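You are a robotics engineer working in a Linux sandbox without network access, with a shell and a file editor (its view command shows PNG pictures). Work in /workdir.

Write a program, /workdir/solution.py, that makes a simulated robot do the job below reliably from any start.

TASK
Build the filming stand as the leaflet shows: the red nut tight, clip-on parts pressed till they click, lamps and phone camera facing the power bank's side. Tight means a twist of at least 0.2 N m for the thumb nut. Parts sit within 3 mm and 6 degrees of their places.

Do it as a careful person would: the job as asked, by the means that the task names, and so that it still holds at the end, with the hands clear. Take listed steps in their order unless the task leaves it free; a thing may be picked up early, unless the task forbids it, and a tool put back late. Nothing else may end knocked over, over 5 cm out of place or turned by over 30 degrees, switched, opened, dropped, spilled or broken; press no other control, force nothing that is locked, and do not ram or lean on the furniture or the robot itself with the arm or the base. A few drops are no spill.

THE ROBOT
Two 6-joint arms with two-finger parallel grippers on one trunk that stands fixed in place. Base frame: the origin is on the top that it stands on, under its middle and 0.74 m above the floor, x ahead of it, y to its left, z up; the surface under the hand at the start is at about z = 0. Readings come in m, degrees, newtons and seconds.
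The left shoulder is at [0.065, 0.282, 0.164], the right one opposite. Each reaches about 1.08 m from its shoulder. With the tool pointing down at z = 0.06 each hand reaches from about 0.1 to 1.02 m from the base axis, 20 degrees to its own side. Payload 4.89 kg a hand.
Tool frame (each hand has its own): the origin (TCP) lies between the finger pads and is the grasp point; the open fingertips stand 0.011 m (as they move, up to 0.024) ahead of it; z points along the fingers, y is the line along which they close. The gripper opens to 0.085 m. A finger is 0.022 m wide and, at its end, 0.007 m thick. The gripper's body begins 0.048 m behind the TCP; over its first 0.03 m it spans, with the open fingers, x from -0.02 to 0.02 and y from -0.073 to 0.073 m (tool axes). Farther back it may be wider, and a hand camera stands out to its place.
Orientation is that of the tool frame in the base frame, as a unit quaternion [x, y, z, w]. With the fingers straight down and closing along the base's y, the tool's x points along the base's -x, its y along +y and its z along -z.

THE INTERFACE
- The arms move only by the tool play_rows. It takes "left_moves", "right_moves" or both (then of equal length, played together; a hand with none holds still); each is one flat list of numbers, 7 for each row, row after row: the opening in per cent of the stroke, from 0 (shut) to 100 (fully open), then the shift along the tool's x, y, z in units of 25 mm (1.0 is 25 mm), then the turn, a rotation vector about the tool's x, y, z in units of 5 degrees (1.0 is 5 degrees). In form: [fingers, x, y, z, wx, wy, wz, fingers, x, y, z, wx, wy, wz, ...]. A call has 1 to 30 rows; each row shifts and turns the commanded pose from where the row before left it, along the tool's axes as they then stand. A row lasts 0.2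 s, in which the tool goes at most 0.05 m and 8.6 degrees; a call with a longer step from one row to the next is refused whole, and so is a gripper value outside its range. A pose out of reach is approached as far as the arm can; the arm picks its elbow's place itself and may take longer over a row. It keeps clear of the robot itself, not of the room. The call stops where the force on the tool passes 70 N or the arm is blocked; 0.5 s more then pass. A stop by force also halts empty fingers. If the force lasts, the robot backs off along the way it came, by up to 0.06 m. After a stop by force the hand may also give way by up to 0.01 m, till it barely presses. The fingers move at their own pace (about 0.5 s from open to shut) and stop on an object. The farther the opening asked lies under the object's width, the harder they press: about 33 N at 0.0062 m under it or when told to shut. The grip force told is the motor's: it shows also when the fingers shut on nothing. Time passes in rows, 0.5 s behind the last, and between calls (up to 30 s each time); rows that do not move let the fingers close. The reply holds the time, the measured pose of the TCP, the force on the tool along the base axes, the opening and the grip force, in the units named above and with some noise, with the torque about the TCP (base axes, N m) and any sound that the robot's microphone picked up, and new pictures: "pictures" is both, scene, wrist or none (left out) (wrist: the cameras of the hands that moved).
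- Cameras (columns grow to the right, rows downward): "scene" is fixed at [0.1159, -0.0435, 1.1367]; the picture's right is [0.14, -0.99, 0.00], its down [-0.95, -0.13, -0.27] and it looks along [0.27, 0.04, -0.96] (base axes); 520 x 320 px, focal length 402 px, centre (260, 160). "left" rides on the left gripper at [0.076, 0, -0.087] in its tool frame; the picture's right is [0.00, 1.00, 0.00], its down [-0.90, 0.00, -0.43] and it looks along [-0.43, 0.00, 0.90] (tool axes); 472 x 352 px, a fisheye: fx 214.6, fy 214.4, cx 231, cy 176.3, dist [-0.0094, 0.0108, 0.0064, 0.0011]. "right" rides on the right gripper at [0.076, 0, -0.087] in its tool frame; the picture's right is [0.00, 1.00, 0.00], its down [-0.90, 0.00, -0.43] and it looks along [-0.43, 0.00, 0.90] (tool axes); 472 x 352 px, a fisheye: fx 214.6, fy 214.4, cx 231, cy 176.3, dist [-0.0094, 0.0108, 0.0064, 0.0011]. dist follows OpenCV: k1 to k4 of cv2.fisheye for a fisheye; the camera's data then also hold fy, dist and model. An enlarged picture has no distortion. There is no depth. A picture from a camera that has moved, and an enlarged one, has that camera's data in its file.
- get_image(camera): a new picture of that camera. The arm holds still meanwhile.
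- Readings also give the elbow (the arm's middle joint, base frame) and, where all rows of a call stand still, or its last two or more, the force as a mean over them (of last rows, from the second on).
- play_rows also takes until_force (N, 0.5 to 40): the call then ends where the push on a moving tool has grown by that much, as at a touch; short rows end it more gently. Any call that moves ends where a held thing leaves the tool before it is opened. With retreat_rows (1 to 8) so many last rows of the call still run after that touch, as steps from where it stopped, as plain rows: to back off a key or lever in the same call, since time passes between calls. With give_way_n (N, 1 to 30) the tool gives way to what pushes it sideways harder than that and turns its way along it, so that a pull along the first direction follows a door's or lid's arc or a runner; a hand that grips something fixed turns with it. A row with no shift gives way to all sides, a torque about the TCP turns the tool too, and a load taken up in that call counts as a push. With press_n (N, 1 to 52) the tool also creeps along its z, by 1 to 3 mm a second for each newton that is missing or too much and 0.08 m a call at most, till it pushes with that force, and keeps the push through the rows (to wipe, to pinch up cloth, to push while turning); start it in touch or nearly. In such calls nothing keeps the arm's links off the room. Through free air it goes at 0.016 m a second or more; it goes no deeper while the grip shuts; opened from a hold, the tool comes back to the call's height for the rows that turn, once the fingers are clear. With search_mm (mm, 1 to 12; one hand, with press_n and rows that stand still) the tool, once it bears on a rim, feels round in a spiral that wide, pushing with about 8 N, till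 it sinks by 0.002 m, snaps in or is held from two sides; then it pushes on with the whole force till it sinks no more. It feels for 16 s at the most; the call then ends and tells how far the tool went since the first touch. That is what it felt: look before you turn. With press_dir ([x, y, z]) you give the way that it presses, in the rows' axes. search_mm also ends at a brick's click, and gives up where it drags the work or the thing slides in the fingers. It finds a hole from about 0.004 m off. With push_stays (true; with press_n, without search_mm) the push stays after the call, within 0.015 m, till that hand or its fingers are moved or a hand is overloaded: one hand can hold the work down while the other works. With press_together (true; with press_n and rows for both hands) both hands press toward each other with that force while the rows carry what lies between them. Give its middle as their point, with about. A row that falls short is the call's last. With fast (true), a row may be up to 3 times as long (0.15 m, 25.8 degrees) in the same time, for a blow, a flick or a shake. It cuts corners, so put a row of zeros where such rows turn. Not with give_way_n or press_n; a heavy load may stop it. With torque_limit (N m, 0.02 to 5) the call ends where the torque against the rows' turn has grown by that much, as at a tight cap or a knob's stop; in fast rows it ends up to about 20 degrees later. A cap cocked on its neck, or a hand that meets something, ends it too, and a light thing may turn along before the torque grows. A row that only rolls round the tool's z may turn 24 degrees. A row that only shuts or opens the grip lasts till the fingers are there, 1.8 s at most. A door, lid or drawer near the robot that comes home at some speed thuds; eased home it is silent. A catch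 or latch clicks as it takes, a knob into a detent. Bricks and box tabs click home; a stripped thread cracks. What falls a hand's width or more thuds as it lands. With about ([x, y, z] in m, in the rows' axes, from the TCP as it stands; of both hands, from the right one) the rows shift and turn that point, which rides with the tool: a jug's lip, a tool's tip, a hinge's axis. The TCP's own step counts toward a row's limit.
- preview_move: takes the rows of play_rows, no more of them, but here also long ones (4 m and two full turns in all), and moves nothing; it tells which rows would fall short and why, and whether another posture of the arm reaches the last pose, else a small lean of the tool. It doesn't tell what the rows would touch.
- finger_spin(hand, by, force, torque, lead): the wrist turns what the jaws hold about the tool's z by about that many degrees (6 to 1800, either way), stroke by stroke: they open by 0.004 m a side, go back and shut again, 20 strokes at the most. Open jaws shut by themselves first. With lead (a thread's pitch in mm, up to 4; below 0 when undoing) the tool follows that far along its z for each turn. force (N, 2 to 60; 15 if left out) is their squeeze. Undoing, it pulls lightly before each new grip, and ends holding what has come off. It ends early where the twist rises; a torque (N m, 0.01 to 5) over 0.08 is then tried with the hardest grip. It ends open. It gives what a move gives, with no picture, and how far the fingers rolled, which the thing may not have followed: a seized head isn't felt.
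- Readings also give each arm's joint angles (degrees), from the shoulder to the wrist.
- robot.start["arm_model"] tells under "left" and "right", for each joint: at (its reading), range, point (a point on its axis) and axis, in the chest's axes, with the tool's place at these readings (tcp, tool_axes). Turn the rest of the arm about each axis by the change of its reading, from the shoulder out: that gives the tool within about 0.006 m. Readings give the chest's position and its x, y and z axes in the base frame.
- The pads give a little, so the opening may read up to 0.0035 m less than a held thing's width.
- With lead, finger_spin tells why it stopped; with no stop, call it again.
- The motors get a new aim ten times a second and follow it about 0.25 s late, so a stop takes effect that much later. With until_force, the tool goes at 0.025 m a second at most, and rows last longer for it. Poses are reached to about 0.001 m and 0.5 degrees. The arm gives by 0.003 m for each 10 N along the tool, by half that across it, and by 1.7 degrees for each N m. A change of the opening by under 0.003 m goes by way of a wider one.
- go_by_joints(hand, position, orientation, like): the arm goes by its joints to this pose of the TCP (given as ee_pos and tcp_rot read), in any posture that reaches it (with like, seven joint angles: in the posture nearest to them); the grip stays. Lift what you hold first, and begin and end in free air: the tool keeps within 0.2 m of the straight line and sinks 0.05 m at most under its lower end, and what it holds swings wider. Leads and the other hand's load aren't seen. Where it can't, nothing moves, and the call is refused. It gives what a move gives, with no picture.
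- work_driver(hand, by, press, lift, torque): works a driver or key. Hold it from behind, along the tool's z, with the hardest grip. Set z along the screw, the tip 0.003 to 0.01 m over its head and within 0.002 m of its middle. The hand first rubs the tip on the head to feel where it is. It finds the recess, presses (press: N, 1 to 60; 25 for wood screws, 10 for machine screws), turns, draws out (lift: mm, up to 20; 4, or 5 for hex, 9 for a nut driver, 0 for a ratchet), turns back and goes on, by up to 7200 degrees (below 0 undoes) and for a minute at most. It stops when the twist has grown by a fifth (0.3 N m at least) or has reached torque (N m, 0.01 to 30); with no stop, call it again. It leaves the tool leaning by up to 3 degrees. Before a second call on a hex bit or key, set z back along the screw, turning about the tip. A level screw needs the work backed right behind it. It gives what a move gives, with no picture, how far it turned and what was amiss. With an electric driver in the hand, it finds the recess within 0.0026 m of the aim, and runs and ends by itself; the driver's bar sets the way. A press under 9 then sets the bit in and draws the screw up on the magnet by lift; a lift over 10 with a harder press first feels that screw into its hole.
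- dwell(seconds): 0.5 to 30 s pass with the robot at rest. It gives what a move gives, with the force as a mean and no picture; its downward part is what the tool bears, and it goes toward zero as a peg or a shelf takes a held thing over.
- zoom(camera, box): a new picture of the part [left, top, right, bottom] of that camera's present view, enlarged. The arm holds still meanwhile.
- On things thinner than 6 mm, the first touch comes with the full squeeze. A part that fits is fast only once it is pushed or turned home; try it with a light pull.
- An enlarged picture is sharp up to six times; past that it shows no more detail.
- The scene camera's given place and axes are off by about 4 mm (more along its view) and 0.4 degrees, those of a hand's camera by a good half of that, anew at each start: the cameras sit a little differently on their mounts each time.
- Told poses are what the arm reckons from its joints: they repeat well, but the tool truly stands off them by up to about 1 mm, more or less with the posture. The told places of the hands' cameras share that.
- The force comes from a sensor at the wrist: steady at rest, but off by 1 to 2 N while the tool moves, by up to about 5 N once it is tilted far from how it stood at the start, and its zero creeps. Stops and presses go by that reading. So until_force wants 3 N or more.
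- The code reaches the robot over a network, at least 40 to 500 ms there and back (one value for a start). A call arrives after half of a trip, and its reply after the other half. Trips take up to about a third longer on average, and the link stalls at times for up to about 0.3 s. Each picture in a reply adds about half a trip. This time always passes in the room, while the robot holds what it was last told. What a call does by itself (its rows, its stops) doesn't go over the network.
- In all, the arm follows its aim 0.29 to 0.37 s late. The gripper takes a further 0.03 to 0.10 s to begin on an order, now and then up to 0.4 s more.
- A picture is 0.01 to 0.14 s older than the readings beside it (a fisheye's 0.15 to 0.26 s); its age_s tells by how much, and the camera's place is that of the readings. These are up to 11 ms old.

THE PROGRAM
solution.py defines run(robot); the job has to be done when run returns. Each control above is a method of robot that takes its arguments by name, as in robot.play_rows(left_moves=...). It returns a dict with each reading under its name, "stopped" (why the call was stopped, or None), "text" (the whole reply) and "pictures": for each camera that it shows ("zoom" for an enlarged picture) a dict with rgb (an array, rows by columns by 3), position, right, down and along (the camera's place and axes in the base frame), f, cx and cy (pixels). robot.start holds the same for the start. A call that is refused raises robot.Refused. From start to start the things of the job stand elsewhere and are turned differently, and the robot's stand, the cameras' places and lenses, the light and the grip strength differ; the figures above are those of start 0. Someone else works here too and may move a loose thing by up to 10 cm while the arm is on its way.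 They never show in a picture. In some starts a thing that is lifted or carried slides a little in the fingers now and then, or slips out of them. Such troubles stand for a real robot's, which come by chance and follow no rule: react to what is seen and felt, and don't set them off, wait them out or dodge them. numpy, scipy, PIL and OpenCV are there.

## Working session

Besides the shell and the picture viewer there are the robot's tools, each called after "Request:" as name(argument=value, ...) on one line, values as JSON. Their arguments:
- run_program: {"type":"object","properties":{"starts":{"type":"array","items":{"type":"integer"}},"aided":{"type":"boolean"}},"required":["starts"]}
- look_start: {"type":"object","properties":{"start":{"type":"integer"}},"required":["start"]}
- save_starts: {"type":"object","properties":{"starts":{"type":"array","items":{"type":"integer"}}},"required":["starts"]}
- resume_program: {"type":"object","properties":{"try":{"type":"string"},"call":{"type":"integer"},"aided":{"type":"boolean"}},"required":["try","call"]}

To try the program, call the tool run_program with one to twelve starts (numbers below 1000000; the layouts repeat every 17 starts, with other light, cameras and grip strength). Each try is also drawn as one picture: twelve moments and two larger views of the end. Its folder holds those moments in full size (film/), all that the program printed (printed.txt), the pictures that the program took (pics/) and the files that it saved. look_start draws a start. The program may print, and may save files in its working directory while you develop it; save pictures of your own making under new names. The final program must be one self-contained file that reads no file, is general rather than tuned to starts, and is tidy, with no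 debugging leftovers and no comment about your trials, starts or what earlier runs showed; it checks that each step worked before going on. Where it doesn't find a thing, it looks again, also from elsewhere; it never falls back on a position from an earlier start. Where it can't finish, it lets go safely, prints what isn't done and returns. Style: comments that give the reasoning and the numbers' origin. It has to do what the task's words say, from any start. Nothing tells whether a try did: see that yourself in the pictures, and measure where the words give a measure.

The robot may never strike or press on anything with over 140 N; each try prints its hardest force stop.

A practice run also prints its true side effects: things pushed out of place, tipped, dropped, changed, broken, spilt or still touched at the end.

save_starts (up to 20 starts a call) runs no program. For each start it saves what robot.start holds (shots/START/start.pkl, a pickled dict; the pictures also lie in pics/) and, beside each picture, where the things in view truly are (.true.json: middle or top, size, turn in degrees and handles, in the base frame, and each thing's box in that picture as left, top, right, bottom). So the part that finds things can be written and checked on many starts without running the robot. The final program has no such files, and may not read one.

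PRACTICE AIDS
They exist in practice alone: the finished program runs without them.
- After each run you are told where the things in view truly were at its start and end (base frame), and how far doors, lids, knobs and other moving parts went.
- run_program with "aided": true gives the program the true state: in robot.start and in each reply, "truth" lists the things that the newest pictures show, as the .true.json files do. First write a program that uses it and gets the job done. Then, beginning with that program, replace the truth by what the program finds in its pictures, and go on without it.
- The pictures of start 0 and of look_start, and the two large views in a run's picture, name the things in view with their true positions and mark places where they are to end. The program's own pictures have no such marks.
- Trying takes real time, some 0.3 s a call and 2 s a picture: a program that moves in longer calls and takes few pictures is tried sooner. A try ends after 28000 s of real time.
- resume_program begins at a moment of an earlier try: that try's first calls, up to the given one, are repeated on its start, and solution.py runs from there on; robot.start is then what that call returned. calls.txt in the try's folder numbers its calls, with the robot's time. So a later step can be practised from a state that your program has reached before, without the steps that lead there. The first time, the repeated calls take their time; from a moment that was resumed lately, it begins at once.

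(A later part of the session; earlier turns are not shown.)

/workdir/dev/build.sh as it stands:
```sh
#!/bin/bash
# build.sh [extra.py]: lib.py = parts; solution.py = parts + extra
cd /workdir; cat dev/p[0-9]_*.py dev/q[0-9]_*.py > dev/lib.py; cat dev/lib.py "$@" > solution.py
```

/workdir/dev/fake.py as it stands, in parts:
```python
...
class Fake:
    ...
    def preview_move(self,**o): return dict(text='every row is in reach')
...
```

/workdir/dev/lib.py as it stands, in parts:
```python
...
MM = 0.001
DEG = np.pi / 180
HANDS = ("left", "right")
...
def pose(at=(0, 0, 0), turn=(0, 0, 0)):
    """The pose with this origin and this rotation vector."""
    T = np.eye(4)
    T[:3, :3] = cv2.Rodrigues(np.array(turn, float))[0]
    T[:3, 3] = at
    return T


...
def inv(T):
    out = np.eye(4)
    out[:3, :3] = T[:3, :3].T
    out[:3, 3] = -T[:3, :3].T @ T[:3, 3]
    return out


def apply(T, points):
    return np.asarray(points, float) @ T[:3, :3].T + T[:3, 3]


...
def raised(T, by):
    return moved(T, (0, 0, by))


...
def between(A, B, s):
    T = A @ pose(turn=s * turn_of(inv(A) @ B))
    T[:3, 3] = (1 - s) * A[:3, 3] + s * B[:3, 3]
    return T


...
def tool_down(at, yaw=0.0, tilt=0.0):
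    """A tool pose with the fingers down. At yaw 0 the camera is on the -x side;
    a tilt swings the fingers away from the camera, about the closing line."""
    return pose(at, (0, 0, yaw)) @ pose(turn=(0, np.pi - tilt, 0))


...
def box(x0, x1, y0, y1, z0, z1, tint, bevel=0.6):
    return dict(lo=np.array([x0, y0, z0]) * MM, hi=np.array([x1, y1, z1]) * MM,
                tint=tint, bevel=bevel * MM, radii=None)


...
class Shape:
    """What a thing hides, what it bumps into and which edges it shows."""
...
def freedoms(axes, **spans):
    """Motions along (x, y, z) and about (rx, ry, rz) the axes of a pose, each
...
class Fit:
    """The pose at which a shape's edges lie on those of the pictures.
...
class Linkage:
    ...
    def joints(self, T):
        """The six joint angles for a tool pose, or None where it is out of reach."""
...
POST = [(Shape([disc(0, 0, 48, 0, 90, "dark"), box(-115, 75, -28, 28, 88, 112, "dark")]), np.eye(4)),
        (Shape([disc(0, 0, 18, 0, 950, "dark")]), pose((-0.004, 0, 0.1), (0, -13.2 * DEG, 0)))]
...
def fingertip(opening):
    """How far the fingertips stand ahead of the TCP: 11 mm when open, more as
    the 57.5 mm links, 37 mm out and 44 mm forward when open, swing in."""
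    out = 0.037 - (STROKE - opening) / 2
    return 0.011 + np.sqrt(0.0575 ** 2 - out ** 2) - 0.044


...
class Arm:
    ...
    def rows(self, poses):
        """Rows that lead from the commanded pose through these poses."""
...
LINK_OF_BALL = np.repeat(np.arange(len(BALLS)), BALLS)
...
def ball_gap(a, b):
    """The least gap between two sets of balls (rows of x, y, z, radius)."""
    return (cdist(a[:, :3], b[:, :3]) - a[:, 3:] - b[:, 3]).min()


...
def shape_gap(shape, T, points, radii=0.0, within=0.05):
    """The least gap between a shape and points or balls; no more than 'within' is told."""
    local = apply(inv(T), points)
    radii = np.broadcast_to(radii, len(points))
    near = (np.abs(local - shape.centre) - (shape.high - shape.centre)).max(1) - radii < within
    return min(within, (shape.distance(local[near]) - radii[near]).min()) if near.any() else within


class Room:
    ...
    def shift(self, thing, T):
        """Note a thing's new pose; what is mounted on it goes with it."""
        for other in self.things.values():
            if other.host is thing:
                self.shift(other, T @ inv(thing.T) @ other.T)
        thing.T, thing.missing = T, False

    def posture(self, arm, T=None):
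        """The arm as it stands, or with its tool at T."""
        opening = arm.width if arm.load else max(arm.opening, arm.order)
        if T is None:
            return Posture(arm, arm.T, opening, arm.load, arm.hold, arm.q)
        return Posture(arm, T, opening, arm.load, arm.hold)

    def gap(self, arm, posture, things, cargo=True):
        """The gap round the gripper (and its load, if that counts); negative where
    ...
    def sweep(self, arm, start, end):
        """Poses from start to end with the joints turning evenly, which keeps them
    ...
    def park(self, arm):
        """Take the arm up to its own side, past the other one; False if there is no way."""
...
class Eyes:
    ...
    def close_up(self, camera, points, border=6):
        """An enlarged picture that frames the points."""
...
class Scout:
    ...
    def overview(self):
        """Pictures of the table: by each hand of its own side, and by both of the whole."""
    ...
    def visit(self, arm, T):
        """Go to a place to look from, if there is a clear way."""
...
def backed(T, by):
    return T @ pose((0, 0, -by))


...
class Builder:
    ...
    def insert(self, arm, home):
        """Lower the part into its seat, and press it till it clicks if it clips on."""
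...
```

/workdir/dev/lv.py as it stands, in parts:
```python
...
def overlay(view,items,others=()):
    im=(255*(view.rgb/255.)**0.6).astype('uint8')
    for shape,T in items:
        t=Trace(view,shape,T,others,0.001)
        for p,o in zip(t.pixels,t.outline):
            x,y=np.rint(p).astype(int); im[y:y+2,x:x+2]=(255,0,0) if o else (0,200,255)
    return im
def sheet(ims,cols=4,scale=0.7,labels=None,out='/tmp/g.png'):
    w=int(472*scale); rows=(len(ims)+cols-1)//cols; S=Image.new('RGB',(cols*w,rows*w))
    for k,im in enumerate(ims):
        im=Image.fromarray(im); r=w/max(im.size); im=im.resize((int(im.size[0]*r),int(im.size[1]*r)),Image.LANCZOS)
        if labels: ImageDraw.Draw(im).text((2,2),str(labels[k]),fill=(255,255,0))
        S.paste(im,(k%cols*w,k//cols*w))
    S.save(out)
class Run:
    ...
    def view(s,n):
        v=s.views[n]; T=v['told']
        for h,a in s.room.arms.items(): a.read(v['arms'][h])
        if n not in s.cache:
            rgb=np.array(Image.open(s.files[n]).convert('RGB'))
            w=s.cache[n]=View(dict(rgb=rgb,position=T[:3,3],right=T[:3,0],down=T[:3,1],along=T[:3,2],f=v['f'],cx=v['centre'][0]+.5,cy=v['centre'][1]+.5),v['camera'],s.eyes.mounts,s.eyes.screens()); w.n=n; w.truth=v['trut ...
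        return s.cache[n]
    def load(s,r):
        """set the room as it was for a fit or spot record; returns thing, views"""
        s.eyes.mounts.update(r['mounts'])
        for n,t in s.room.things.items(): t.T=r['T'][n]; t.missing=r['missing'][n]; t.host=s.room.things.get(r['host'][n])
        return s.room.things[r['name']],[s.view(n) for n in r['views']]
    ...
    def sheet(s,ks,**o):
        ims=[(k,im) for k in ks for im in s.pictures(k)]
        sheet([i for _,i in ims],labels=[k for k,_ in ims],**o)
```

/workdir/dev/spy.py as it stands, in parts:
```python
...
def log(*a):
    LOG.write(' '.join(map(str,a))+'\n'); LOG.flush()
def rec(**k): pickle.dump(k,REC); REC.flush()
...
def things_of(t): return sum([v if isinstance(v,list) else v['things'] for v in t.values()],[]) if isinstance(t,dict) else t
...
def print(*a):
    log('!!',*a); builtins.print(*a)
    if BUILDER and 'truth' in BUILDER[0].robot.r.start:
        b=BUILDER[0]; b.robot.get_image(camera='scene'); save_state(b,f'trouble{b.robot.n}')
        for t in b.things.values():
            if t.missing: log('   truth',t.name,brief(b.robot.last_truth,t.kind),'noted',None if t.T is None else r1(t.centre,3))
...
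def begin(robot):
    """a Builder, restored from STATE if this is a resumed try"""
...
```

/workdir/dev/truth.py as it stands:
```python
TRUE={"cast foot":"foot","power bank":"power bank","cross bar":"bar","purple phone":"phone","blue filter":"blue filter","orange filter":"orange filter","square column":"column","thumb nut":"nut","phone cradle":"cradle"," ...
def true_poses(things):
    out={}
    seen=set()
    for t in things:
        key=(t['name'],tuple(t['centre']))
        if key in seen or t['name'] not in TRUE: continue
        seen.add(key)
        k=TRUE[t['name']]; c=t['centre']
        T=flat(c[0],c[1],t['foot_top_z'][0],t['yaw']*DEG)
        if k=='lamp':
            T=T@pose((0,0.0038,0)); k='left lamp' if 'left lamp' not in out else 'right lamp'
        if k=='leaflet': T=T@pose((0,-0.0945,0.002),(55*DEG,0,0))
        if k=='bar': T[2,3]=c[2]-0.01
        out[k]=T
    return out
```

View /tmp/g.png

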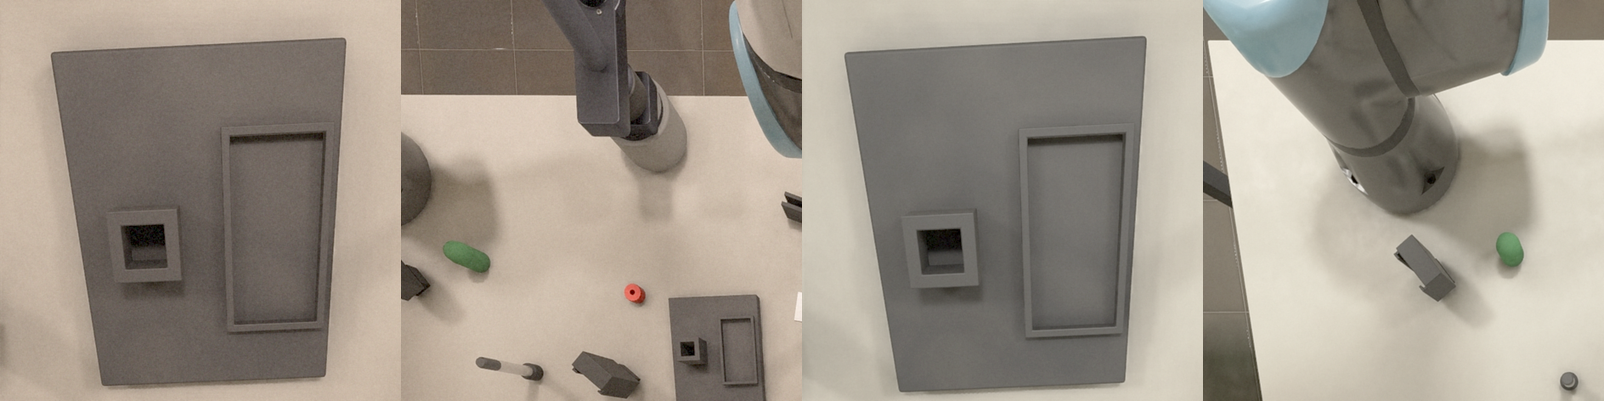

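```bash
cd /workdir && cat > /tmp/a.py <<'E'
import sys; sys.path.insert(0,'/workdir/dev')
from lv import *
def pads(w):
    y,tip=w/2/MM,fingertip(w)/MM
    return Shape([box(-11,11,*sorted((s*y,s*(y+7.5))),tip-37.5,tip,'dark',0.3) for s in (-1,1)],spacing=1.0)
ims=[]
for s in (2,4,5,8,11,12):
    R=Run(f'022_start{s}')
    for r in R.fits:
        if r['axes'] is None or r['searched']!=4 or r['name'] not in ('power bank','nut','left lamp','right lamp','bar'): continue
        th,views=R.load(r); v=views[0]; R.view(v.n); a=R.room.arms[v.camera]; v.screens=[]
        sh=pads(a.opening)
        f=Fit(sh,a.T,[v],freedoms(a.T,x=.003,y=.003,z=.003),[(th.shape,r['after'])])
        print(s,v.camera[0],th.name[:5],f'w{a.opening/MM:.1f}',np.round((inv(a.T)@f.T)[:3,3]/MM,1),f'{f.score:.2f}',end=' | ')
        if s==12 or len(ims)<4: ims.append(overlay(v,[(sh,f.T)],[(th.shape,r['after'])]))
    print()
sheet(ims[:8],4,0.85)
E
timeout 250 python3 /tmp/a.py
```

```text
2 r power w43.9 [-2.   0.5  0.3] 0.68 | 2 r bar w55.9 [-0.8  0.3 -0.2] 0.54 | 2 r nut w26.4 [-3.1  0.6  1.3] 0.76 | 2 r left  w54.0 [-2.3  0.4  0.3] 0.78 | 2 r left  w54.0 [-2.   0.5  0.5] 0.75 | 2 r right w54.0 [-1.9  0.5  0.6] 0.78 | 
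4 r power w44.0 [-2.3  0.1  1.3] 0.61 | 4 r bar w56.0 [-1.4  0.2 -1.8] 0.51 | 4 l nut w26.8 [-2.9  0.2  1.6] 0.79 | 4 r left  w54.0 [-2.   0.1 -2.3] 0.69 | 4 l right w54.0 [-1.3  0.2  0.8] 0.77 | 
5 l power w43.9 [-2.3  0.3  1.3] 0.58 | 5 r nut w25.9 [-2.5 -0.5  0.3] 0.78 | 5 r bar w55.9 [-1.4 -0.4 -0.8] 0.53 | 5 r nut w25.9 [-2.5 -0.5  0.5] 0.78 | 5 l left  w54.0 [-2.6  0.3  1.6] 0.73 | 5 r right w54.0 [-2.  -0.5  1.5] 0.68 | 5 r right w54.0 [-2.1 -0.5  1.4] 0.69 | 
8 l power w44.1 [-2.5 -0.2  1. ] 0.63 | 8 l bar w56.0 [-0.6 -0.2  0.4] 0.54 | 8 r nut w26.7 [-1.9 -0.6  1.6] 0.77 | 8 r left  w53.9 [-1.4 -0.6  1. ] 0.74 | 8 r right w53.9 [-2.1 -0.7  0.8] 0.73 | 
11 r power w44.1 [-1.9  0.2  0.8] 0.62 | 11 r bar w56.0 [-1.3  0.3 -1.6] 0.55 | 11 r nut w26.9 [-3.   0.3  1. ] 0.84 | 11 l left  w53.9 [-2.4  0.2  1.1] 0.75 | 11 r right w53.9 [-1.7  0.3  0.8] 0.72 | 
12 r power w43.9 [-2.   0.5  0.7] 0.60 | 12 l bar w56.3 [-1.6 -1.  -0.1] 0.58 | 12 r nut w26.8 [-3.   0.4  0.8] 0.80 | 12 r nut w26.8 [-2.8  0.4  0.6] 0.76 | 
```

View /tmp/g.png

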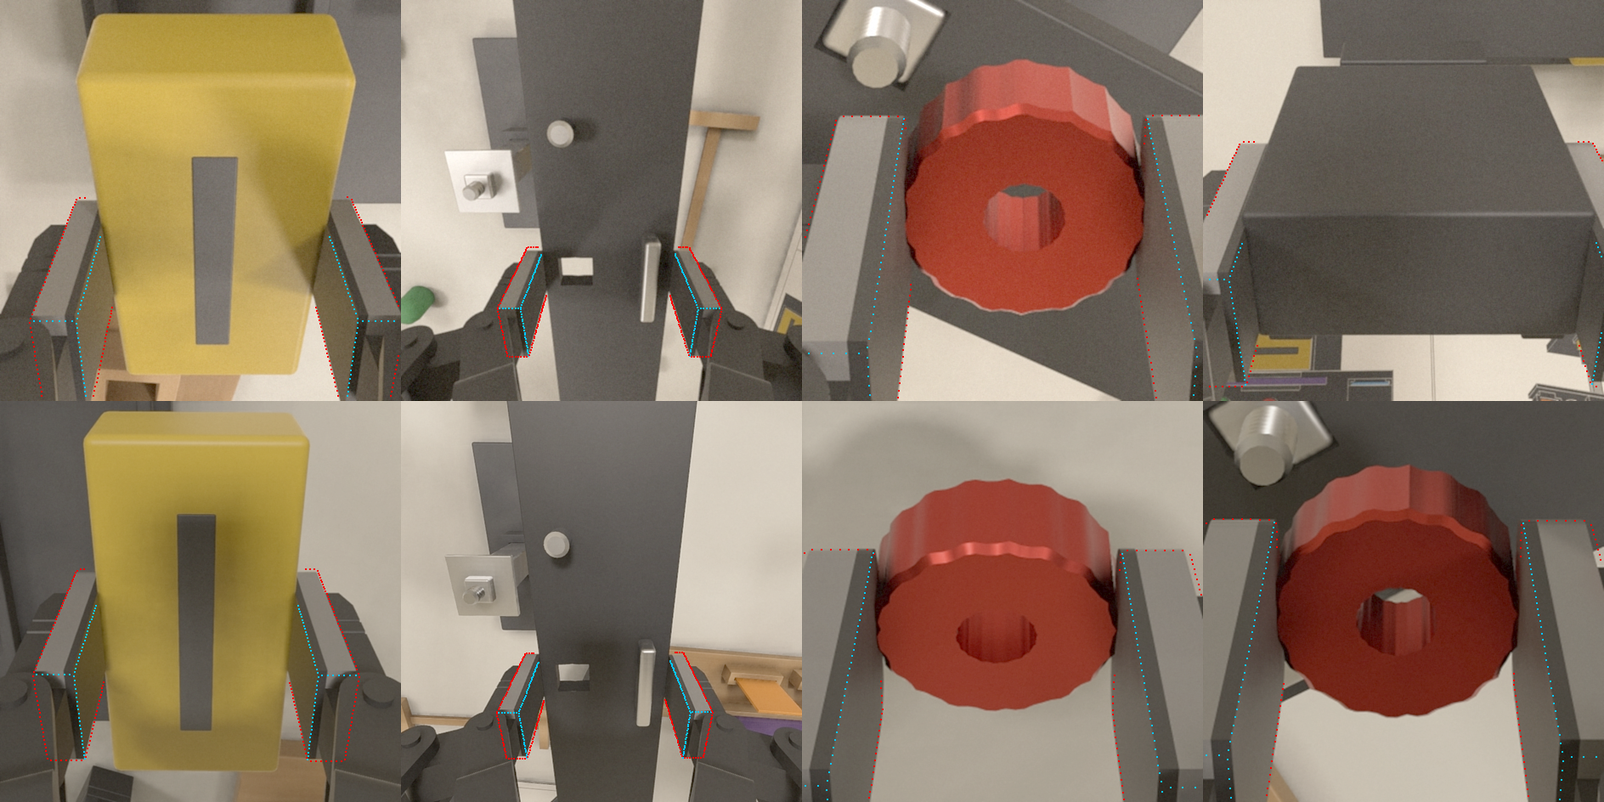

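```bash
cd /workdir
cat > dev/x_pads.py <<'E'
def run(robot):
    b=begin(robot); robot=b.robot; room=b.room; sc=b.scout; eyes=sc.eyes
    try:
        tr=true_poses(things_of(robot.r.start['truth']))
        for n,T in tr.items(): room.shift(room.things[n],T)
        foot=room.things['foot']
        views=sc.overview(); room.least_swing={}
        out=dict(survey=[v.n for v in views],truth=tr)
        for h,arm in room.arms.items():
            out[h+'pads']=[eyes.close_up(h,apply(arm.T,[(x,s*y,z) for x in (-.011,.011) for y in (.0425,.05) for z in (-.027,.011)]),10).n for s in (-1,1)]
        for h,arm in room.arms.items():
            tv=[]
            for yaw in (0, 100, -100, 180, 50, -50, 140, -140):
                T = tool_down(foot.T[:3, 3] + (0, 0, 0.19), yaw * DEG) @ pose((-0.04, 0, 0))
                if len(tv) < 3 and sc.visit(arm, T):
                    tv.append(eyes.close_up(h, foot.points).n); log(h,yaw)
            out[h+'foot']=tv
            out[h+'pads2']=[eyes.close_up(h,apply(arm.T,[(x,s*y,z) for x in (-.011,.011) for y in (.0425,.05) for z in (-.027,.011)]),10).n for s in (-1,1)]
            room.park(arm)
        rec(kind='pads',**out)
        for t in room.things.values(): t.missing=True
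        dice=np.random.default_rng(int(abs(robot.start['right_ee_pos'][0]*1e4)+robot.start['pictures']['left']['f']*100)); n=0
        while n<45:
            arm=room.arms[HANDS[n%2]]; base=arm.linkage.base
            if dice.random()<0.7: a=dice.uniform(-100,130)*DEG; r=dice.uniform(.09,.24); at=base*(1,1,0)+(r*np.cos(a),-np.sign(base[1])*r*np.sin(a),dice.uniform(.02,.12))
            else: at=np.array([dice.uniform(.05,.22),dice.uniform(-.15,.15),dice.uniform(.02,.2)])
            G=tool_down(at,dice.uniform(-np.pi,np.pi),dice.choice([0,0,-15,-30,-45,-60,-75,15,30,45,60,75])*DEG)
            poses=[backed(G,d) for d in np.linspace(.12,0,16)]
            if any(arm.linkage.joints(T) is None for T in poses) or room.gap(arm,room.posture(arm,poses[0]),[])<0: continue
            p=room.posture(arm,G); L=p.links
            near=min(ball_gap(np.vstack([L[LINK_OF_BALL>4],p.tool]),L[LINK_OF_BALL<3]),ball_gap(p.tool,L[LINK_OF_BALL==4]),min(shape_gap(s,T,p.balls[:,:3],p.balls[:,3]) for s,T in POST))
            if near>0.035: continue
            top=raised(poses[0],max(0,.35-poses[0][2,3])); sw=room.sweep(arm,arm.T,top)
            if sw is None: continue
            path=[sw[k] for k in np.linspace(0,len(sw)-1,11).round().astype(int)]+[between(top,poses[0],s) for s in (.33,.66)]+poses
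            try: text=robot.r.preview_move(**{arm.hand+'_moves':[float(v) for row in arm.rows(path) for v in row]})['text']
            except robot.Refused as e: text='REFUSED '+str(e)
            rec(kind='preview',hand=arm.hand,path=path,text=text); n+=1
        log('done')
    except Exception: log(traceback.format_exc())
E
dev/build.sh dev/truth.py dev/spy.py dev/x_pads.py
```

```text
(no output)
```

Request:
run_program(starts=[34,36,38,39,42,43,45,46,48,50], aided=true)

```text
start 34: the program ran to its end; ended at 90 s after 121 calls; force stops 0; side effects: none; picture: runs/023_start34/film.png
truly, at the start (base frame, m): cast foot middle [0.326, 0.092, 0.02], turned -178.0 degrees; power bank middle [0.317, 0.432, 0.011], turned -46.0 degrees; cross bar middle [0.481, -0.046, 0.022], turned -95.0 degrees; purple phone middle [0.472, 0.379, 0.043], turned -93.0 degrees; blue filter middle [0.414, 0.425, 0.044], turned -93.0 degrees; orange filter middle [0.41, 0.343, 0.044], turned -93.0 degrees; square column middle [0.295, 0.258, 0.064], turned 81.0 degrees; thumb nut middle [0.235, -0.036, 0.006], turned 50.0 degrees; phone cradle middle [0.12, 0.237, 0.016], turned 71.0 degrees; video lamp middle [0.218, -0.382, 0.033], turned 37.0 degrees; video lamp middle [0.367, -0.06, 0.033], turned 48.0 degrees; microphone middle [0.355, -0.203, 0.038], turned 62.0 degrees; foam windshield middle [0.186, -0.279, 0.02], turned -81.0 degrees; bar rest middle [0.481, -0.046, 0.006], turned -95.0 degrees; leaflet middle [0.686, 0.161, 0.133], turned -92.0 degrees; slotted block middle [0.441, 0.345, 0.014], turned -93.0 degrees
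truly, at the end (base frame, m): cast foot middle [0.326, 0.092, 0.02], turned -178.0 degrees; power bank middle [0.317, 0.432, 0.011], turned -46.0 degrees; cross bar middle [0.481, -0.046, 0.022], turned -95.0 degrees; purple phone middle [0.472, 0.379, 0.043], turned -93.0 degrees; blue filter middle [0.414, 0.425, 0.044], turned -93.0 degrees; orange filter middle [0.41, 0.343, 0.044], turned -93.0 degrees; square column middle [0.295, 0.258, 0.064], turned 81.0 degrees; thumb nut middle [0.235, -0.036, 0.006], turned 50.0 degrees; phone cradle middle [0.12, 0.237, 0.016], turned 71.0 degrees; video lamp middle [0.218, -0.382, 0.033], turned 37.0 degrees; video lamp middle [0.367, -0.06, 0.033], turned 48.0 degrees; microphone middle [0.355, -0.203, 0.038], turned 62.0 degrees; foam windshield middle [0.186, -0.279, 0.02], turned -81.0 degrees

start 36: the program ran to its end; ended at 94 s after 121 calls; force stops 0; side effects: none; picture: runs/023_start36/film.png
truly, at the start (base frame, m): cast foot middle [0.346, -0.03, 0.02], turned 94.0 degrees; power bank middle [0.113, -0.029, 0.011], turned -70.0 degrees; cross bar middle [0.407, -0.187, 0.019], turned 179.0 degrees; purple phone middle [0.44, 0.282, 0.043], turned -94.0 degrees; blue filter middle [0.384, 0.329, 0.044], turned -94.0 degrees; orange filter middle [0.378, 0.247, 0.044], turned -94.0 degrees; square column middle [0.537, 0.242, 0.064], turned 165.0 degrees; thumb nut middle [0.191, 0.042, 0.006], turned -41.0 degrees; phone cradle middle [0.174, 0.299, 0.016], turned -150.0 degrees; video lamp middle [0.426, -0.329, 0.033], turned 18.0 degrees; video lamp middle [0.32, -0.503, 0.033], turned 137.0 degrees; microphone middle [0.145, -0.32, 0.038], turned 12.0 degrees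; foam windshield middle [0.168, -0.229, 0.02], turned 53.0 degrees; leaflet middle [0.695, -0.117, 0.133], turned -86.0 degrees; bar rest middle [0.484, -0.088, 0.006], turned -91.0 degrees; slotted block middle [0.408, 0.249, 0.014], turned -94.0 degrees
truly, at the end (base frame, m): cast foot middle [0.346, -0.03, 0.02], turned 94.0 degrees; power bank middle [0.113, -0.029, 0.011], turned -70.0 degrees; cross bar middle [0.407, -0.187, 0.019], turned 179.0 degrees; purple phone middle [0.44, 0.282, 0.043], turned -94.0 degrees; blue filter middle [0.384, 0.329, 0.044], turned -94.0 degrees; orange filter middle [0.378, 0.247, 0.044], turned -94.0 degrees; square column middle [0.537, 0.242, 0.064], turned 165.0 degrees; thumb nut middle [0.191, 0.042, 0.006], turned -41.0 degrees; phone cradle middle [0.174, 0.299, 0.016], turned -150.0 degrees; video lamp middle [0.426, -0.329, 0.033], turned 18.0 degrees; video lamp middle [0.32, -0.503, 0.033], turned 137.0 degrees; microphone middle [0.145, -0.32, 0.038], turned 12.0 degrees; foam windshield middle [0.168, -0.229, 0.02], turned 53.0 degrees

start 38: the program ran to its end; ended at 137 s after 124 calls; force stops 0; side effects: none; picture: runs/023_start38/film.png
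truly, at the start (base frame, m): cast foot middle [0.332, -0.026, 0.02], turned -126.0 degrees; power bank middle [0.246, 0.202, 0.011], turned -135.0 degrees; cross bar middle [0.55, 0.123, 0.016], turned -89.0 degrees; purple phone middle [0.447, 0.367, 0.043], turned -82.0 degrees; blue filter middle [0.382, 0.402, 0.044], turned -82.0 degrees; orange filter middle [0.393, 0.321, 0.044], turned -82.0 degrees; square column middle [0.26, 0.308, 0.064], turned -108.0 degrees; thumb nut middle [0.171, 0.087, 0.006], turned 142.0 degrees; phone cradle middle [0.183, 0.475, 0.016], turned -55.0 degrees; video lamp middle [0.145, -0.043, 0.033], turned 84.0 degrees; video lamp middle [0.312, -0.226, 0.033], turned -15.0 degrees; microphone middle [0.409, -0.223, 0.038], turned 103.0 degrees; foam windshield middle [0.545, -0.238, 0.02], turned -2.0 degrees; slotted block middle [0.422, 0.329, 0.014], turned -82.0 degrees; leaflet middle [0.714, 0.033, 0.133], turned -88.0 degrees; bar rest middle [0.49, -0.007, 0.006], turned -90.0 degrees
truly, at the end (base frame, m): cast foot middle [0.332, -0.026, 0.02], turned -126.0 degrees; power bank middle [0.246, 0.202, 0.011], turned -135.0 degrees; cross bar middle [0.55, 0.123, 0.016], turned -89.0 degrees; purple phone middle [0.447, 0.367, 0.043], turned -82.0 degrees; blue filter middle [0.382, 0.402, 0.044], turned -82.0 degrees; orange filter middle [0.393, 0.321, 0.044], turned -82.0 degrees; square column middle [0.26, 0.308, 0.064], turned -108.0 degrees; thumb nut middle [0.171, 0.087, 0.006], turned 142.0 degrees; phone cradle middle [0.183, 0.475, 0.016], turned -55.0 degrees; video lamp middle [0.145, -0.043, 0.033], turned 84.0 degrees; video lamp middle [0.312, -0.226, 0.033], turned -15.0 degrees; microphone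 middle [0.409, -0.223, 0.038], turned 103.0 degrees; foam windshield middle [0.545, -0.238, 0.02], turned -2.0 degrees

start 39: the program ran to its end; ended at 109 s after 122 calls; force stops 0; side effects: none; picture: runs/023_start39/film.png
truly, at the start (base frame, m): cast foot middle [0.349, 0.03, 0.02], turned -99.0 degrees; power bank middle [0.301, 0.171, 0.011], turned -178.0 degrees; cross bar middle [0.503, -0.117, 0.022], turned -100.0 degrees; purple phone middle [0.453, 0.332, 0.043], turned -89.0 degrees; blue filter middle [0.393, 0.374, 0.044], turned -89.0 degrees; orange filter middle [0.394, 0.292, 0.044], turned -89.0 degrees; square column middle [0.545, 0.317, 0.064], turned -172.0 degrees; thumb nut middle [0.329, -0.111, 0.006], turned 137.0 degrees; phone cradle middle [0.322, 0.26, 0.016], turned 102.0 degrees; video lamp middle [0.316, -0.301, 0.033], turned -157.0 degrees; video lamp middle [0.218, -0.415, 0.033], turned -66.0 degrees; microphone middle [0.41, -0.258, 0.038], turned -112.0 degrees; foam windshield middle [0.367, -0.197, 0.02], turned 121.0 degrees; bar rest middle [0.503, -0.117, 0.006], turned -100.0 degrees; leaflet middle [0.684, 0.019, 0.133], turned -93.0 degrees; slotted block middle [0.424, 0.296, 0.014], turned -89.0 degrees
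truly, at the end (base frame, m): cast foot middle [0.349, 0.03, 0.02], turned -99.0 degrees; power bank middle [0.301, 0.171, 0.011], turned -178.0 degrees; cross bar middle [0.503, -0.117, 0.022], turned -100.0 degrees; purple phone middle [0.453, 0.332, 0.043], turned -89.0 degrees; blue filter middle [0.393, 0.374, 0.044], turned -89.0 degrees; orange filter middle [0.394, 0.292, 0.044], turned -89.0 degrees; square column middle [0.545, 0.317, 0.064], turned -172.0 degrees; thumb nut middle [0.329, -0.111, 0.006], turned 137.0 degrees; phone cradle middle [0.322, 0.26, 0.016], turned 102.0 degrees; video lamp middle [0.316, -0.301, 0.033], turned -157.0 degrees; video lamp middle [0.218, -0.415, 0.033], turned -66.0 degrees; microphone middle [0.41, -0.258, 0.038], turned -112.0 degrees; foam windshield middle [0.367, -0.197, 0.02], turned 121.0 degrees

start 42: the program ran to its end; ended at 97 s after 121 calls; force stops 0; side effects: none; picture: runs/023_start42/film.png
truly, at the start (base frame, m): cast foot middle [0.35, 0.049, 0.02], turned -81.0 degrees; power bank middle [0.122, 0.09, 0.011], turned -151.0 degrees; cross bar middle [0.506, -0.01, 0.022], turned -91.0 degrees; purple phone middle [0.443, 0.402, 0.043], turned -72.0 degrees; blue filter middle [0.373, 0.424, 0.044], turned -72.0 degrees; orange filter middle [0.398, 0.346, 0.044], turned -72.0 degrees; square column middle [0.488, 0.262, 0.074], turned 106.0 degrees; thumb nut middle [0.366, -0.376, 0.006], turned -26.0 degrees; phone cradle middle [0.27, 0.364, 0.016], turned 147.0 degrees; video lamp middle [0.299, -0.326, 0.033], turned -141.0 degrees; video lamp middle [0.512, -0.306, 0.033], turned 8.0 degrees; microphone middle [0.391, -0.163, 0.038], turned -1.0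 degrees; foam windshield middle [0.232, -0.105, 0.02], turned 99.0 degrees; bar rest middle [0.506, -0.01, 0.006], turned -91.0 degrees; leaflet middle [0.688, 0.112, 0.133], turned -85.0 degrees; slotted block middle [0.425, 0.359, 0.014], turned -72.0 degrees
truly, at the end (base frame, m): cast foot middle [0.35, 0.049, 0.02], turned -81.0 degrees; power bank middle [0.122, 0.09, 0.011], turned -151.0 degrees; cross bar middle [0.506, -0.01, 0.022], turned -91.0 degrees; purple phone middle [0.443, 0.402, 0.043], turned -72.0 degrees; blue filter middle [0.373, 0.424, 0.044], turned -72.0 degrees; orange filter middle [0.398, 0.346, 0.044], turned -72.0 degrees; square column middle [0.488, 0.262, 0.074], turned 106.0 degrees; thumb nut middle [0.366, -0.376, 0.006], turned -26.0 degrees; phone cradle middle [0.27, 0.364, 0.016], turned 147.0 degrees; video lamp middle [0.299, -0.326, 0.033], turned -141.0 degrees; video lamp middle [0.512, -0.306, 0.033], turned 8.0 degrees; microphone middle [0.391, -0.163, 0.038], turned -1.0 degrees; foam windshield middle [0.232, -0.105, 0.02], turned 99.0 degrees; slotted block middle [0.425, 0.359, 0.014], turned -72.0 degrees

start 43: the program ran to its end; ended at 111 s after 121 calls; force stops 0; side effects: none; picture: runs/023_start43/film.png
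truly, at the start (base frame, m): cast foot middle [0.327, -0.038, 0.02], turned -154.0 degrees; power bank middle [0.632, 0.24, 0.011], turned -154.0 degrees; cross bar middle [0.493, -0.062, 0.022], turned -95.0 degrees; purple phone middle [0.437, 0.261, 0.043], turned -90.0 degrees; blue filter middle [0.377, 0.304, 0.044], turned -90.0 degrees; orange filter middle [0.377, 0.222, 0.044], turned -90.0 degrees; square column middle [0.188, 0.244, 0.064], turned -77.0 degrees; thumb nut middle [0.275, -0.284, 0.006], turned -179.0 degrees; phone cradle middle [0.201, 0.39, 0.016], turned 98.0 degrees; video lamp middle [0.352, -0.198, 0.033], turned 162.0 degrees; video lamp middle [0.507, -0.336, 0.033], turned -42.0 degrees; microphone middle [0.403, -0.34, 0.038], turned 2.0 degrees; foam windshield middle [0.168, -0.011, 0.02], turned -4.0 degrees; leaflet middle [0.678, -0.115, 0.133], turned -86.0 degrees; bar rest middle [0.493, -0.062, 0.006], turned -95.0 degrees; slotted block middle [0.407, 0.226, 0.014], turned -90.0 degrees
truly, at the end (base frame, m): cast foot middle [0.327, -0.038, 0.02], turned -154.0 degrees; power bank middle [0.632, 0.24, 0.011], turned -154.0 degrees; cross bar middle [0.493, -0.062, 0.022], turned -95.0 degrees; purple phone middle [0.437, 0.261, 0.043], turned -90.0 degrees; blue filter middle [0.377, 0.304, 0.044], turned -90.0 degrees; orange filter middle [0.377, 0.222, 0.044], turned -90.0 degrees; square column middle [0.188, 0.244, 0.064], turned -77.0 degrees; thumb nut middle [0.275, -0.284, 0.006], turned -179.0 degrees; phone cradle middle [0.201, 0.39, 0.016], turned 98.0 degrees; video lamp middle [0.352, -0.198, 0.033], turned 162.0 degrees; video lamp middle [0.507, -0.336, 0.033], turned -42.0 degrees; microphone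 middle [0.403, -0.34, 0.038], turned 2.0 degrees; foam windshield middle [0.168, -0.011, 0.02], turned -4.0 degrees

start 45: the program ran to its end; ended at 98 s after 121 calls; force stops 0; side effects: none; picture: runs/023_start45/film.png
truly, at the start (base frame, m): cast foot middle [0.294, -0.017, 0.02], turned 1.0 degrees; power bank middle [0.117, 0.285, 0.011], turned 43.0 degrees; cross bar middle [0.543, -0.213, 0.018], turned -90.0 degrees; purple phone middle [0.526, 0.177, 0.043], turned -104.0 degrees; blue filter middle [0.479, 0.233, 0.044], turned -104.0 degrees; orange filter middle [0.458, 0.154, 0.044], turned -104.0 degrees; square column middle [0.363, 0.088, 0.064], turned 88.0 degrees; thumb nut middle [0.367, -0.135, 0.006], turned 59.0 degrees; phone cradle middle [0.25, 0.121, 0.016], turned -140.0 degrees; video lamp middle [0.375, -0.198, 0.033], turned -16.0 degrees; video lamp middle [0.101, -0.258, 0.033], turned -29.0 degrees; microphone middle [0.232, -0.362, 0.038], turned 44.0 degrees; foam windshield middle [0.404, -0.361, 0.02], turned 24.0 degrees; slotted block middle [0.488, 0.15, 0.014], turned -104.0 degrees; leaflet middle [0.696, -0.111, 0.133], turned -89.0 degrees; bar rest middle [0.496, -0.101, 0.006], turned -91.0 degrees
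truly, at the end (base frame, m): cast foot middle [0.294, -0.017, 0.02], turned 1.0 degrees; power bank middle [0.117, 0.285, 0.011], turned 43.0 degrees; cross bar middle [0.543, -0.213, 0.018], turned -90.0 degrees; purple phone middle [0.526, 0.177, 0.043], turned -104.0 degrees; blue filter middle [0.479, 0.233, 0.044], turned -104.0 degrees; orange filter middle [0.458, 0.154, 0.044], turned -104.0 degrees; square column middle [0.363, 0.088, 0.064], turned 88.0 degrees; thumb nut middle [0.367, -0.135, 0.006], turned 59.0 degrees; phone cradle middle [0.25, 0.121, 0.016], turned -140.0 degrees; video lamp middle [0.375, -0.198, 0.033], turned -16.0 degrees; video lamp middle [0.101, -0.258, 0.033], turned -29.0 degrees; microphone middle [0.232, -0.362, 0.038], turned 44.0 degrees; foam windshield middle [0.404, -0.361, 0.02], turned 24.0 degrees

start 46: the program ran to its end; ended at 103 s after 118 calls; force stops 0; side effects: none; picture: runs/023_start46/film.png
truly, at the start (base frame, m): cast foot middle [0.221, 0.056, 0.02], turned -174.0 degrees; power bank middle [0.184, 0.256, 0.011], turned 11.0 degrees; cross bar middle [0.505, -0.032, 0.02], turned -84.0 degrees; purple phone middle [0.395, 0.321, 0.043], turned -89.0 degrees; blue filter middle [0.335, 0.362, 0.044], turned -89.0 degrees; orange filter middle [0.336, 0.28, 0.044], turned -89.0 degrees; square column middle [0.161, 0.346, 0.064], turned -147.0 degrees; thumb nut middle [0.092, -0.06, 0.006], turned -56.0 degrees; phone cradle middle [0.382, 0.098, 0.016], turned 164.0 degrees; video lamp middle [0.493, -0.438, 0.033], turned 82.0 degrees; video lamp middle [0.193, -0.27, 0.033], turned 48.0 degrees; microphone middle [0.313, -0.235, 0.038], turned -151.0 degrees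; foam windshield middle [0.158, -0.129, 0.02], turned 13.0 degrees; slotted block middle [0.366, 0.285, 0.014], turned -89.0 degrees; leaflet middle [0.669, -0.019, 0.133], turned -92.0 degrees; bar rest middle [0.462, -0.046, 0.006], turned -87.0 degrees
truly, at the end (base frame, m): cast foot middle [0.221, 0.056, 0.02], turned -174.0 degrees; power bank middle [0.184, 0.256, 0.011], turned 11.0 degrees; cross bar middle [0.505, -0.032, 0.02], turned -84.0 degrees; purple phone middle [0.395, 0.321, 0.043], turned -89.0 degrees; blue filter middle [0.335, 0.362, 0.044], turned -89.0 degrees; orange filter middle [0.336, 0.28, 0.044], turned -89.0 degrees; square column middle [0.161, 0.346, 0.064], turned -147.0 degrees; thumb nut middle [0.092, -0.06, 0.006], turned -56.0 degrees; phone cradle middle [0.382, 0.098, 0.016], turned 164.0 degrees; video lamp middle [0.493, -0.438, 0.033], turned 82.0 degrees; video lamp middle [0.193, -0.27, 0.033], turned 48.0 degrees; microphone middle [0.313, -0.235, 0.038], turned -151.0 degrees; foam windshield middle [0.158, -0.129, 0.02], turned 13.0 degrees

start 48: the program ran to its end; ended at 90 s after 121 calls; force stops 0; side effects: none; picture: runs/023_start48/film.png
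truly, at the start (base frame, m): cast foot middle [0.346, 0.119, 0.02], turned -81.0 degrees; power bank middle [0.495, 0.441, 0.011], turned -164.0 degrees; cross bar middle [0.517, 0.126, 0.022], turned -88.0 degrees; purple phone middle [0.378, 0.448, 0.043], turned -92.0 degrees; blue filter middle [0.319, 0.493, 0.044], turned -92.0 degrees; orange filter middle [0.317, 0.411, 0.044], turned -92.0 degrees; square column middle [0.291, -0.023, 0.064], turned -24.0 degrees; thumb nut middle [0.226, 0.052, 0.006], turned -36.0 degrees; phone cradle middle [0.175, 0.187, 0.016], turned 33.0 degrees; video lamp middle [0.211, -0.078, 0.033], turned -48.0 degrees; video lamp middle [0.299, -0.136, 0.033], turned -4.0 degrees; microphone middle [0.223, -0.2, 0.038], turned 171.0 degrees; foam windshield middle [0.186, -0.315, 0.02], turned 20.0 degrees; slotted block middle [0.347, 0.414, 0.014], turned -92.0 degrees; leaflet middle [0.691, 0.04, 0.133], turned -97.0 degrees; bar rest middle [0.506, 0.04, 0.006], turned -88.0 degrees
truly, at the end (base frame, m): cast foot middle [0.346, 0.119, 0.02], turned -81.0 degrees; power bank middle [0.495, 0.441, 0.011], turned -164.0 degrees; cross bar middle [0.517, 0.126, 0.022], turned -88.0 degrees; purple phone middle [0.378, 0.448, 0.043], turned -92.0 degrees; blue filter middle [0.319, 0.493, 0.044], turned -92.0 degrees; orange filter middle [0.317, 0.411, 0.044], turned -92.0 degrees; square column middle [0.291, -0.023, 0.064], turned -24.0 degrees; thumb nut middle [0.226, 0.052, 0.006], turned -36.0 degrees; phone cradle middle [0.175, 0.187, 0.016], turned 33.0 degrees; video lamp middle [0.211, -0.078, 0.033], turned -48.0 degrees; video lamp middle [0.299, -0.136, 0.033], turned -4.0 degrees; microphone middle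 [0.223, -0.2, 0.038], turned 171.0 degrees; foam windshield middle [0.186, -0.315, 0.02], turned 20.0 degrees

start 50: the program ran to its end; ended at 139 s after 121 calls; force stops 0; side effects: none; picture: runs/023_start50/film.png
truly, at the start (base frame, m): cast foot middle [0.28, 0.038, 0.02], turned 93.0 degrees; power bank middle [0.139, 0.077, 0.011], turned 98.0 degrees; cross bar middle [0.485, -0.163, 0.02], turned -78.0 degrees; purple phone middle [0.399, 0.314, 0.043], turned -81.0 degrees; blue filter middle [0.332, 0.347, 0.044], turned -81.0 degrees; orange filter middle [0.346, 0.266, 0.044], turned -81.0 degrees; square column middle [0.187, 0.389, 0.064], turned 25.0 degrees; thumb nut middle [0.408, -0.395, 0.006], turned 161.0 degrees; phone cradle middle [0.196, 0.267, 0.016], turned -36.0 degrees; video lamp middle [0.204, -0.227, 0.033], turned -126.0 degrees; video lamp middle [0.242, -0.112, 0.033], turned -86.0 degrees; microphone middle [0.291, -0.214, 0.038], turned 4.0 degrees; foam windshield middle [0.062, -0.271, 0.02], turned 68.0 degrees; leaflet middle [0.662, -0.021, 0.133], turned -91.0 degrees; bar rest middle [0.496, -0.035, 0.006], turned -95.0 degrees; slotted block middle [0.375, 0.275, 0.014], turned -81.0 degrees
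truly, at the end (base frame, m): cast foot middle [0.28, 0.038, 0.02], turned 93.0 degrees; power bank middle [0.139, 0.077, 0.011], turned 98.0 degrees; cross bar middle [0.485, -0.163, 0.02], turned -78.0 degrees; purple phone middle [0.399, 0.314, 0.043], turned -81.0 degrees; blue filter middle [0.332, 0.347, 0.044], turned -81.0 degrees; orange filter middle [0.346, 0.266, 0.044], turned -81.0 degrees; square column middle [0.187, 0.389, 0.064], turned 25.0 degrees; thumb nut middle [0.408, -0.395, 0.006], turned 161.0 degrees; phone cradle middle [0.196, 0.267, 0.016], turned -36.0 degrees; video lamp middle [0.204, -0.227, 0.033], turned -126.0 degrees; video lamp middle [0.242, -0.112, 0.033], turned -86.0 degrees; microphone middle [0.291, -0.214, 0.038], turned 4.0 degrees; foam windshield middle [0.062, -0.271, 0.02], turned 68.0 degrees
```

```bash
cd /workdir && cat > /tmp/a.py <<'E'
import sys; sys.path.insert(0,'/workdir/dev')
from lv import *
ims=[]
for s in (34,36,38):
    R=Run(f'023_start{s}'); p=R.of('pads')[0]
    for h in HANDS:
        for n in p[h+'pads'][:2 if s==34 else 1]:
            v=R.view(n); ims.append(v.rgb); print(v.f,v.rgb.shape,R.room.arms[h].opening)
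sheet(ims[:8],4,0.85)
for r in R.of('preview')[:12]: print(r['text'][:260].replace('\n',' | '))
E
timeout 250 python3 /tmp/a.py
```

```text
776.8 (472, 472, 3) 0.0852
779.1 (472, 472, 3) 0.0852
772.2 (472, 472, 3) 0.0852
770.0 (472, 472, 3) 0.0852
767.1 (472, 472, 3) 0.0853
772.2 (472, 472, 3) 0.0853
768.5 (472, 472, 3) 0.0853
762.6 (472, 472, 3) 0.0853
left hand would fall short: row 29 (row 29: the arm would meet the robot's body; short by 0.006 m and 0.0 degrees; no clear posture reaches the last pose from here; it does with the tool turned by [-11.0, 9.0, 3.0] degrees about the base axes)
right hand would fall short: row 10, 11, 12, 13, 14, 15, 16, 17, 18, 19, 20, 21, 22, 23, 24, 25, 26, 27, 28, 29 (row 10: the arm would meet the other arm; short by 0.004 m and 1.0 degrees; no clear posture reaches the last pose from here; it does with the tool
every row is in reach
every row is in reach
every row is in reach
right hand would fall short: row 28, 29 (row 28: the arm would meet the robot's body; short by 0.009 m and 0.0 degrees; no clear posture reaches the last pose from here; it does with the tool turned by [-5.0, -6.0, 29.0] degrees about the base axes)
every row is in reach
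every row is in reach
every row is in reach
right hand would fall short: row 26, 27, 28, 29 (row 26: the arm would meet the robot's body; short by 0.009 m and 0.0 degrees; no clear posture reaches the last pose from here)
every row is in reach
right hand would fall short: row 14, 15, 16, 17, 18, 19, 20, 21, 22, 23, 24, 25, 26, 27, 28, 29 (row 14: the arm would meet the robot's body; short by 0.014 m and 0.0 degrees; no clear posture reaches the last pose from here; it does with the tool turned by [-
```

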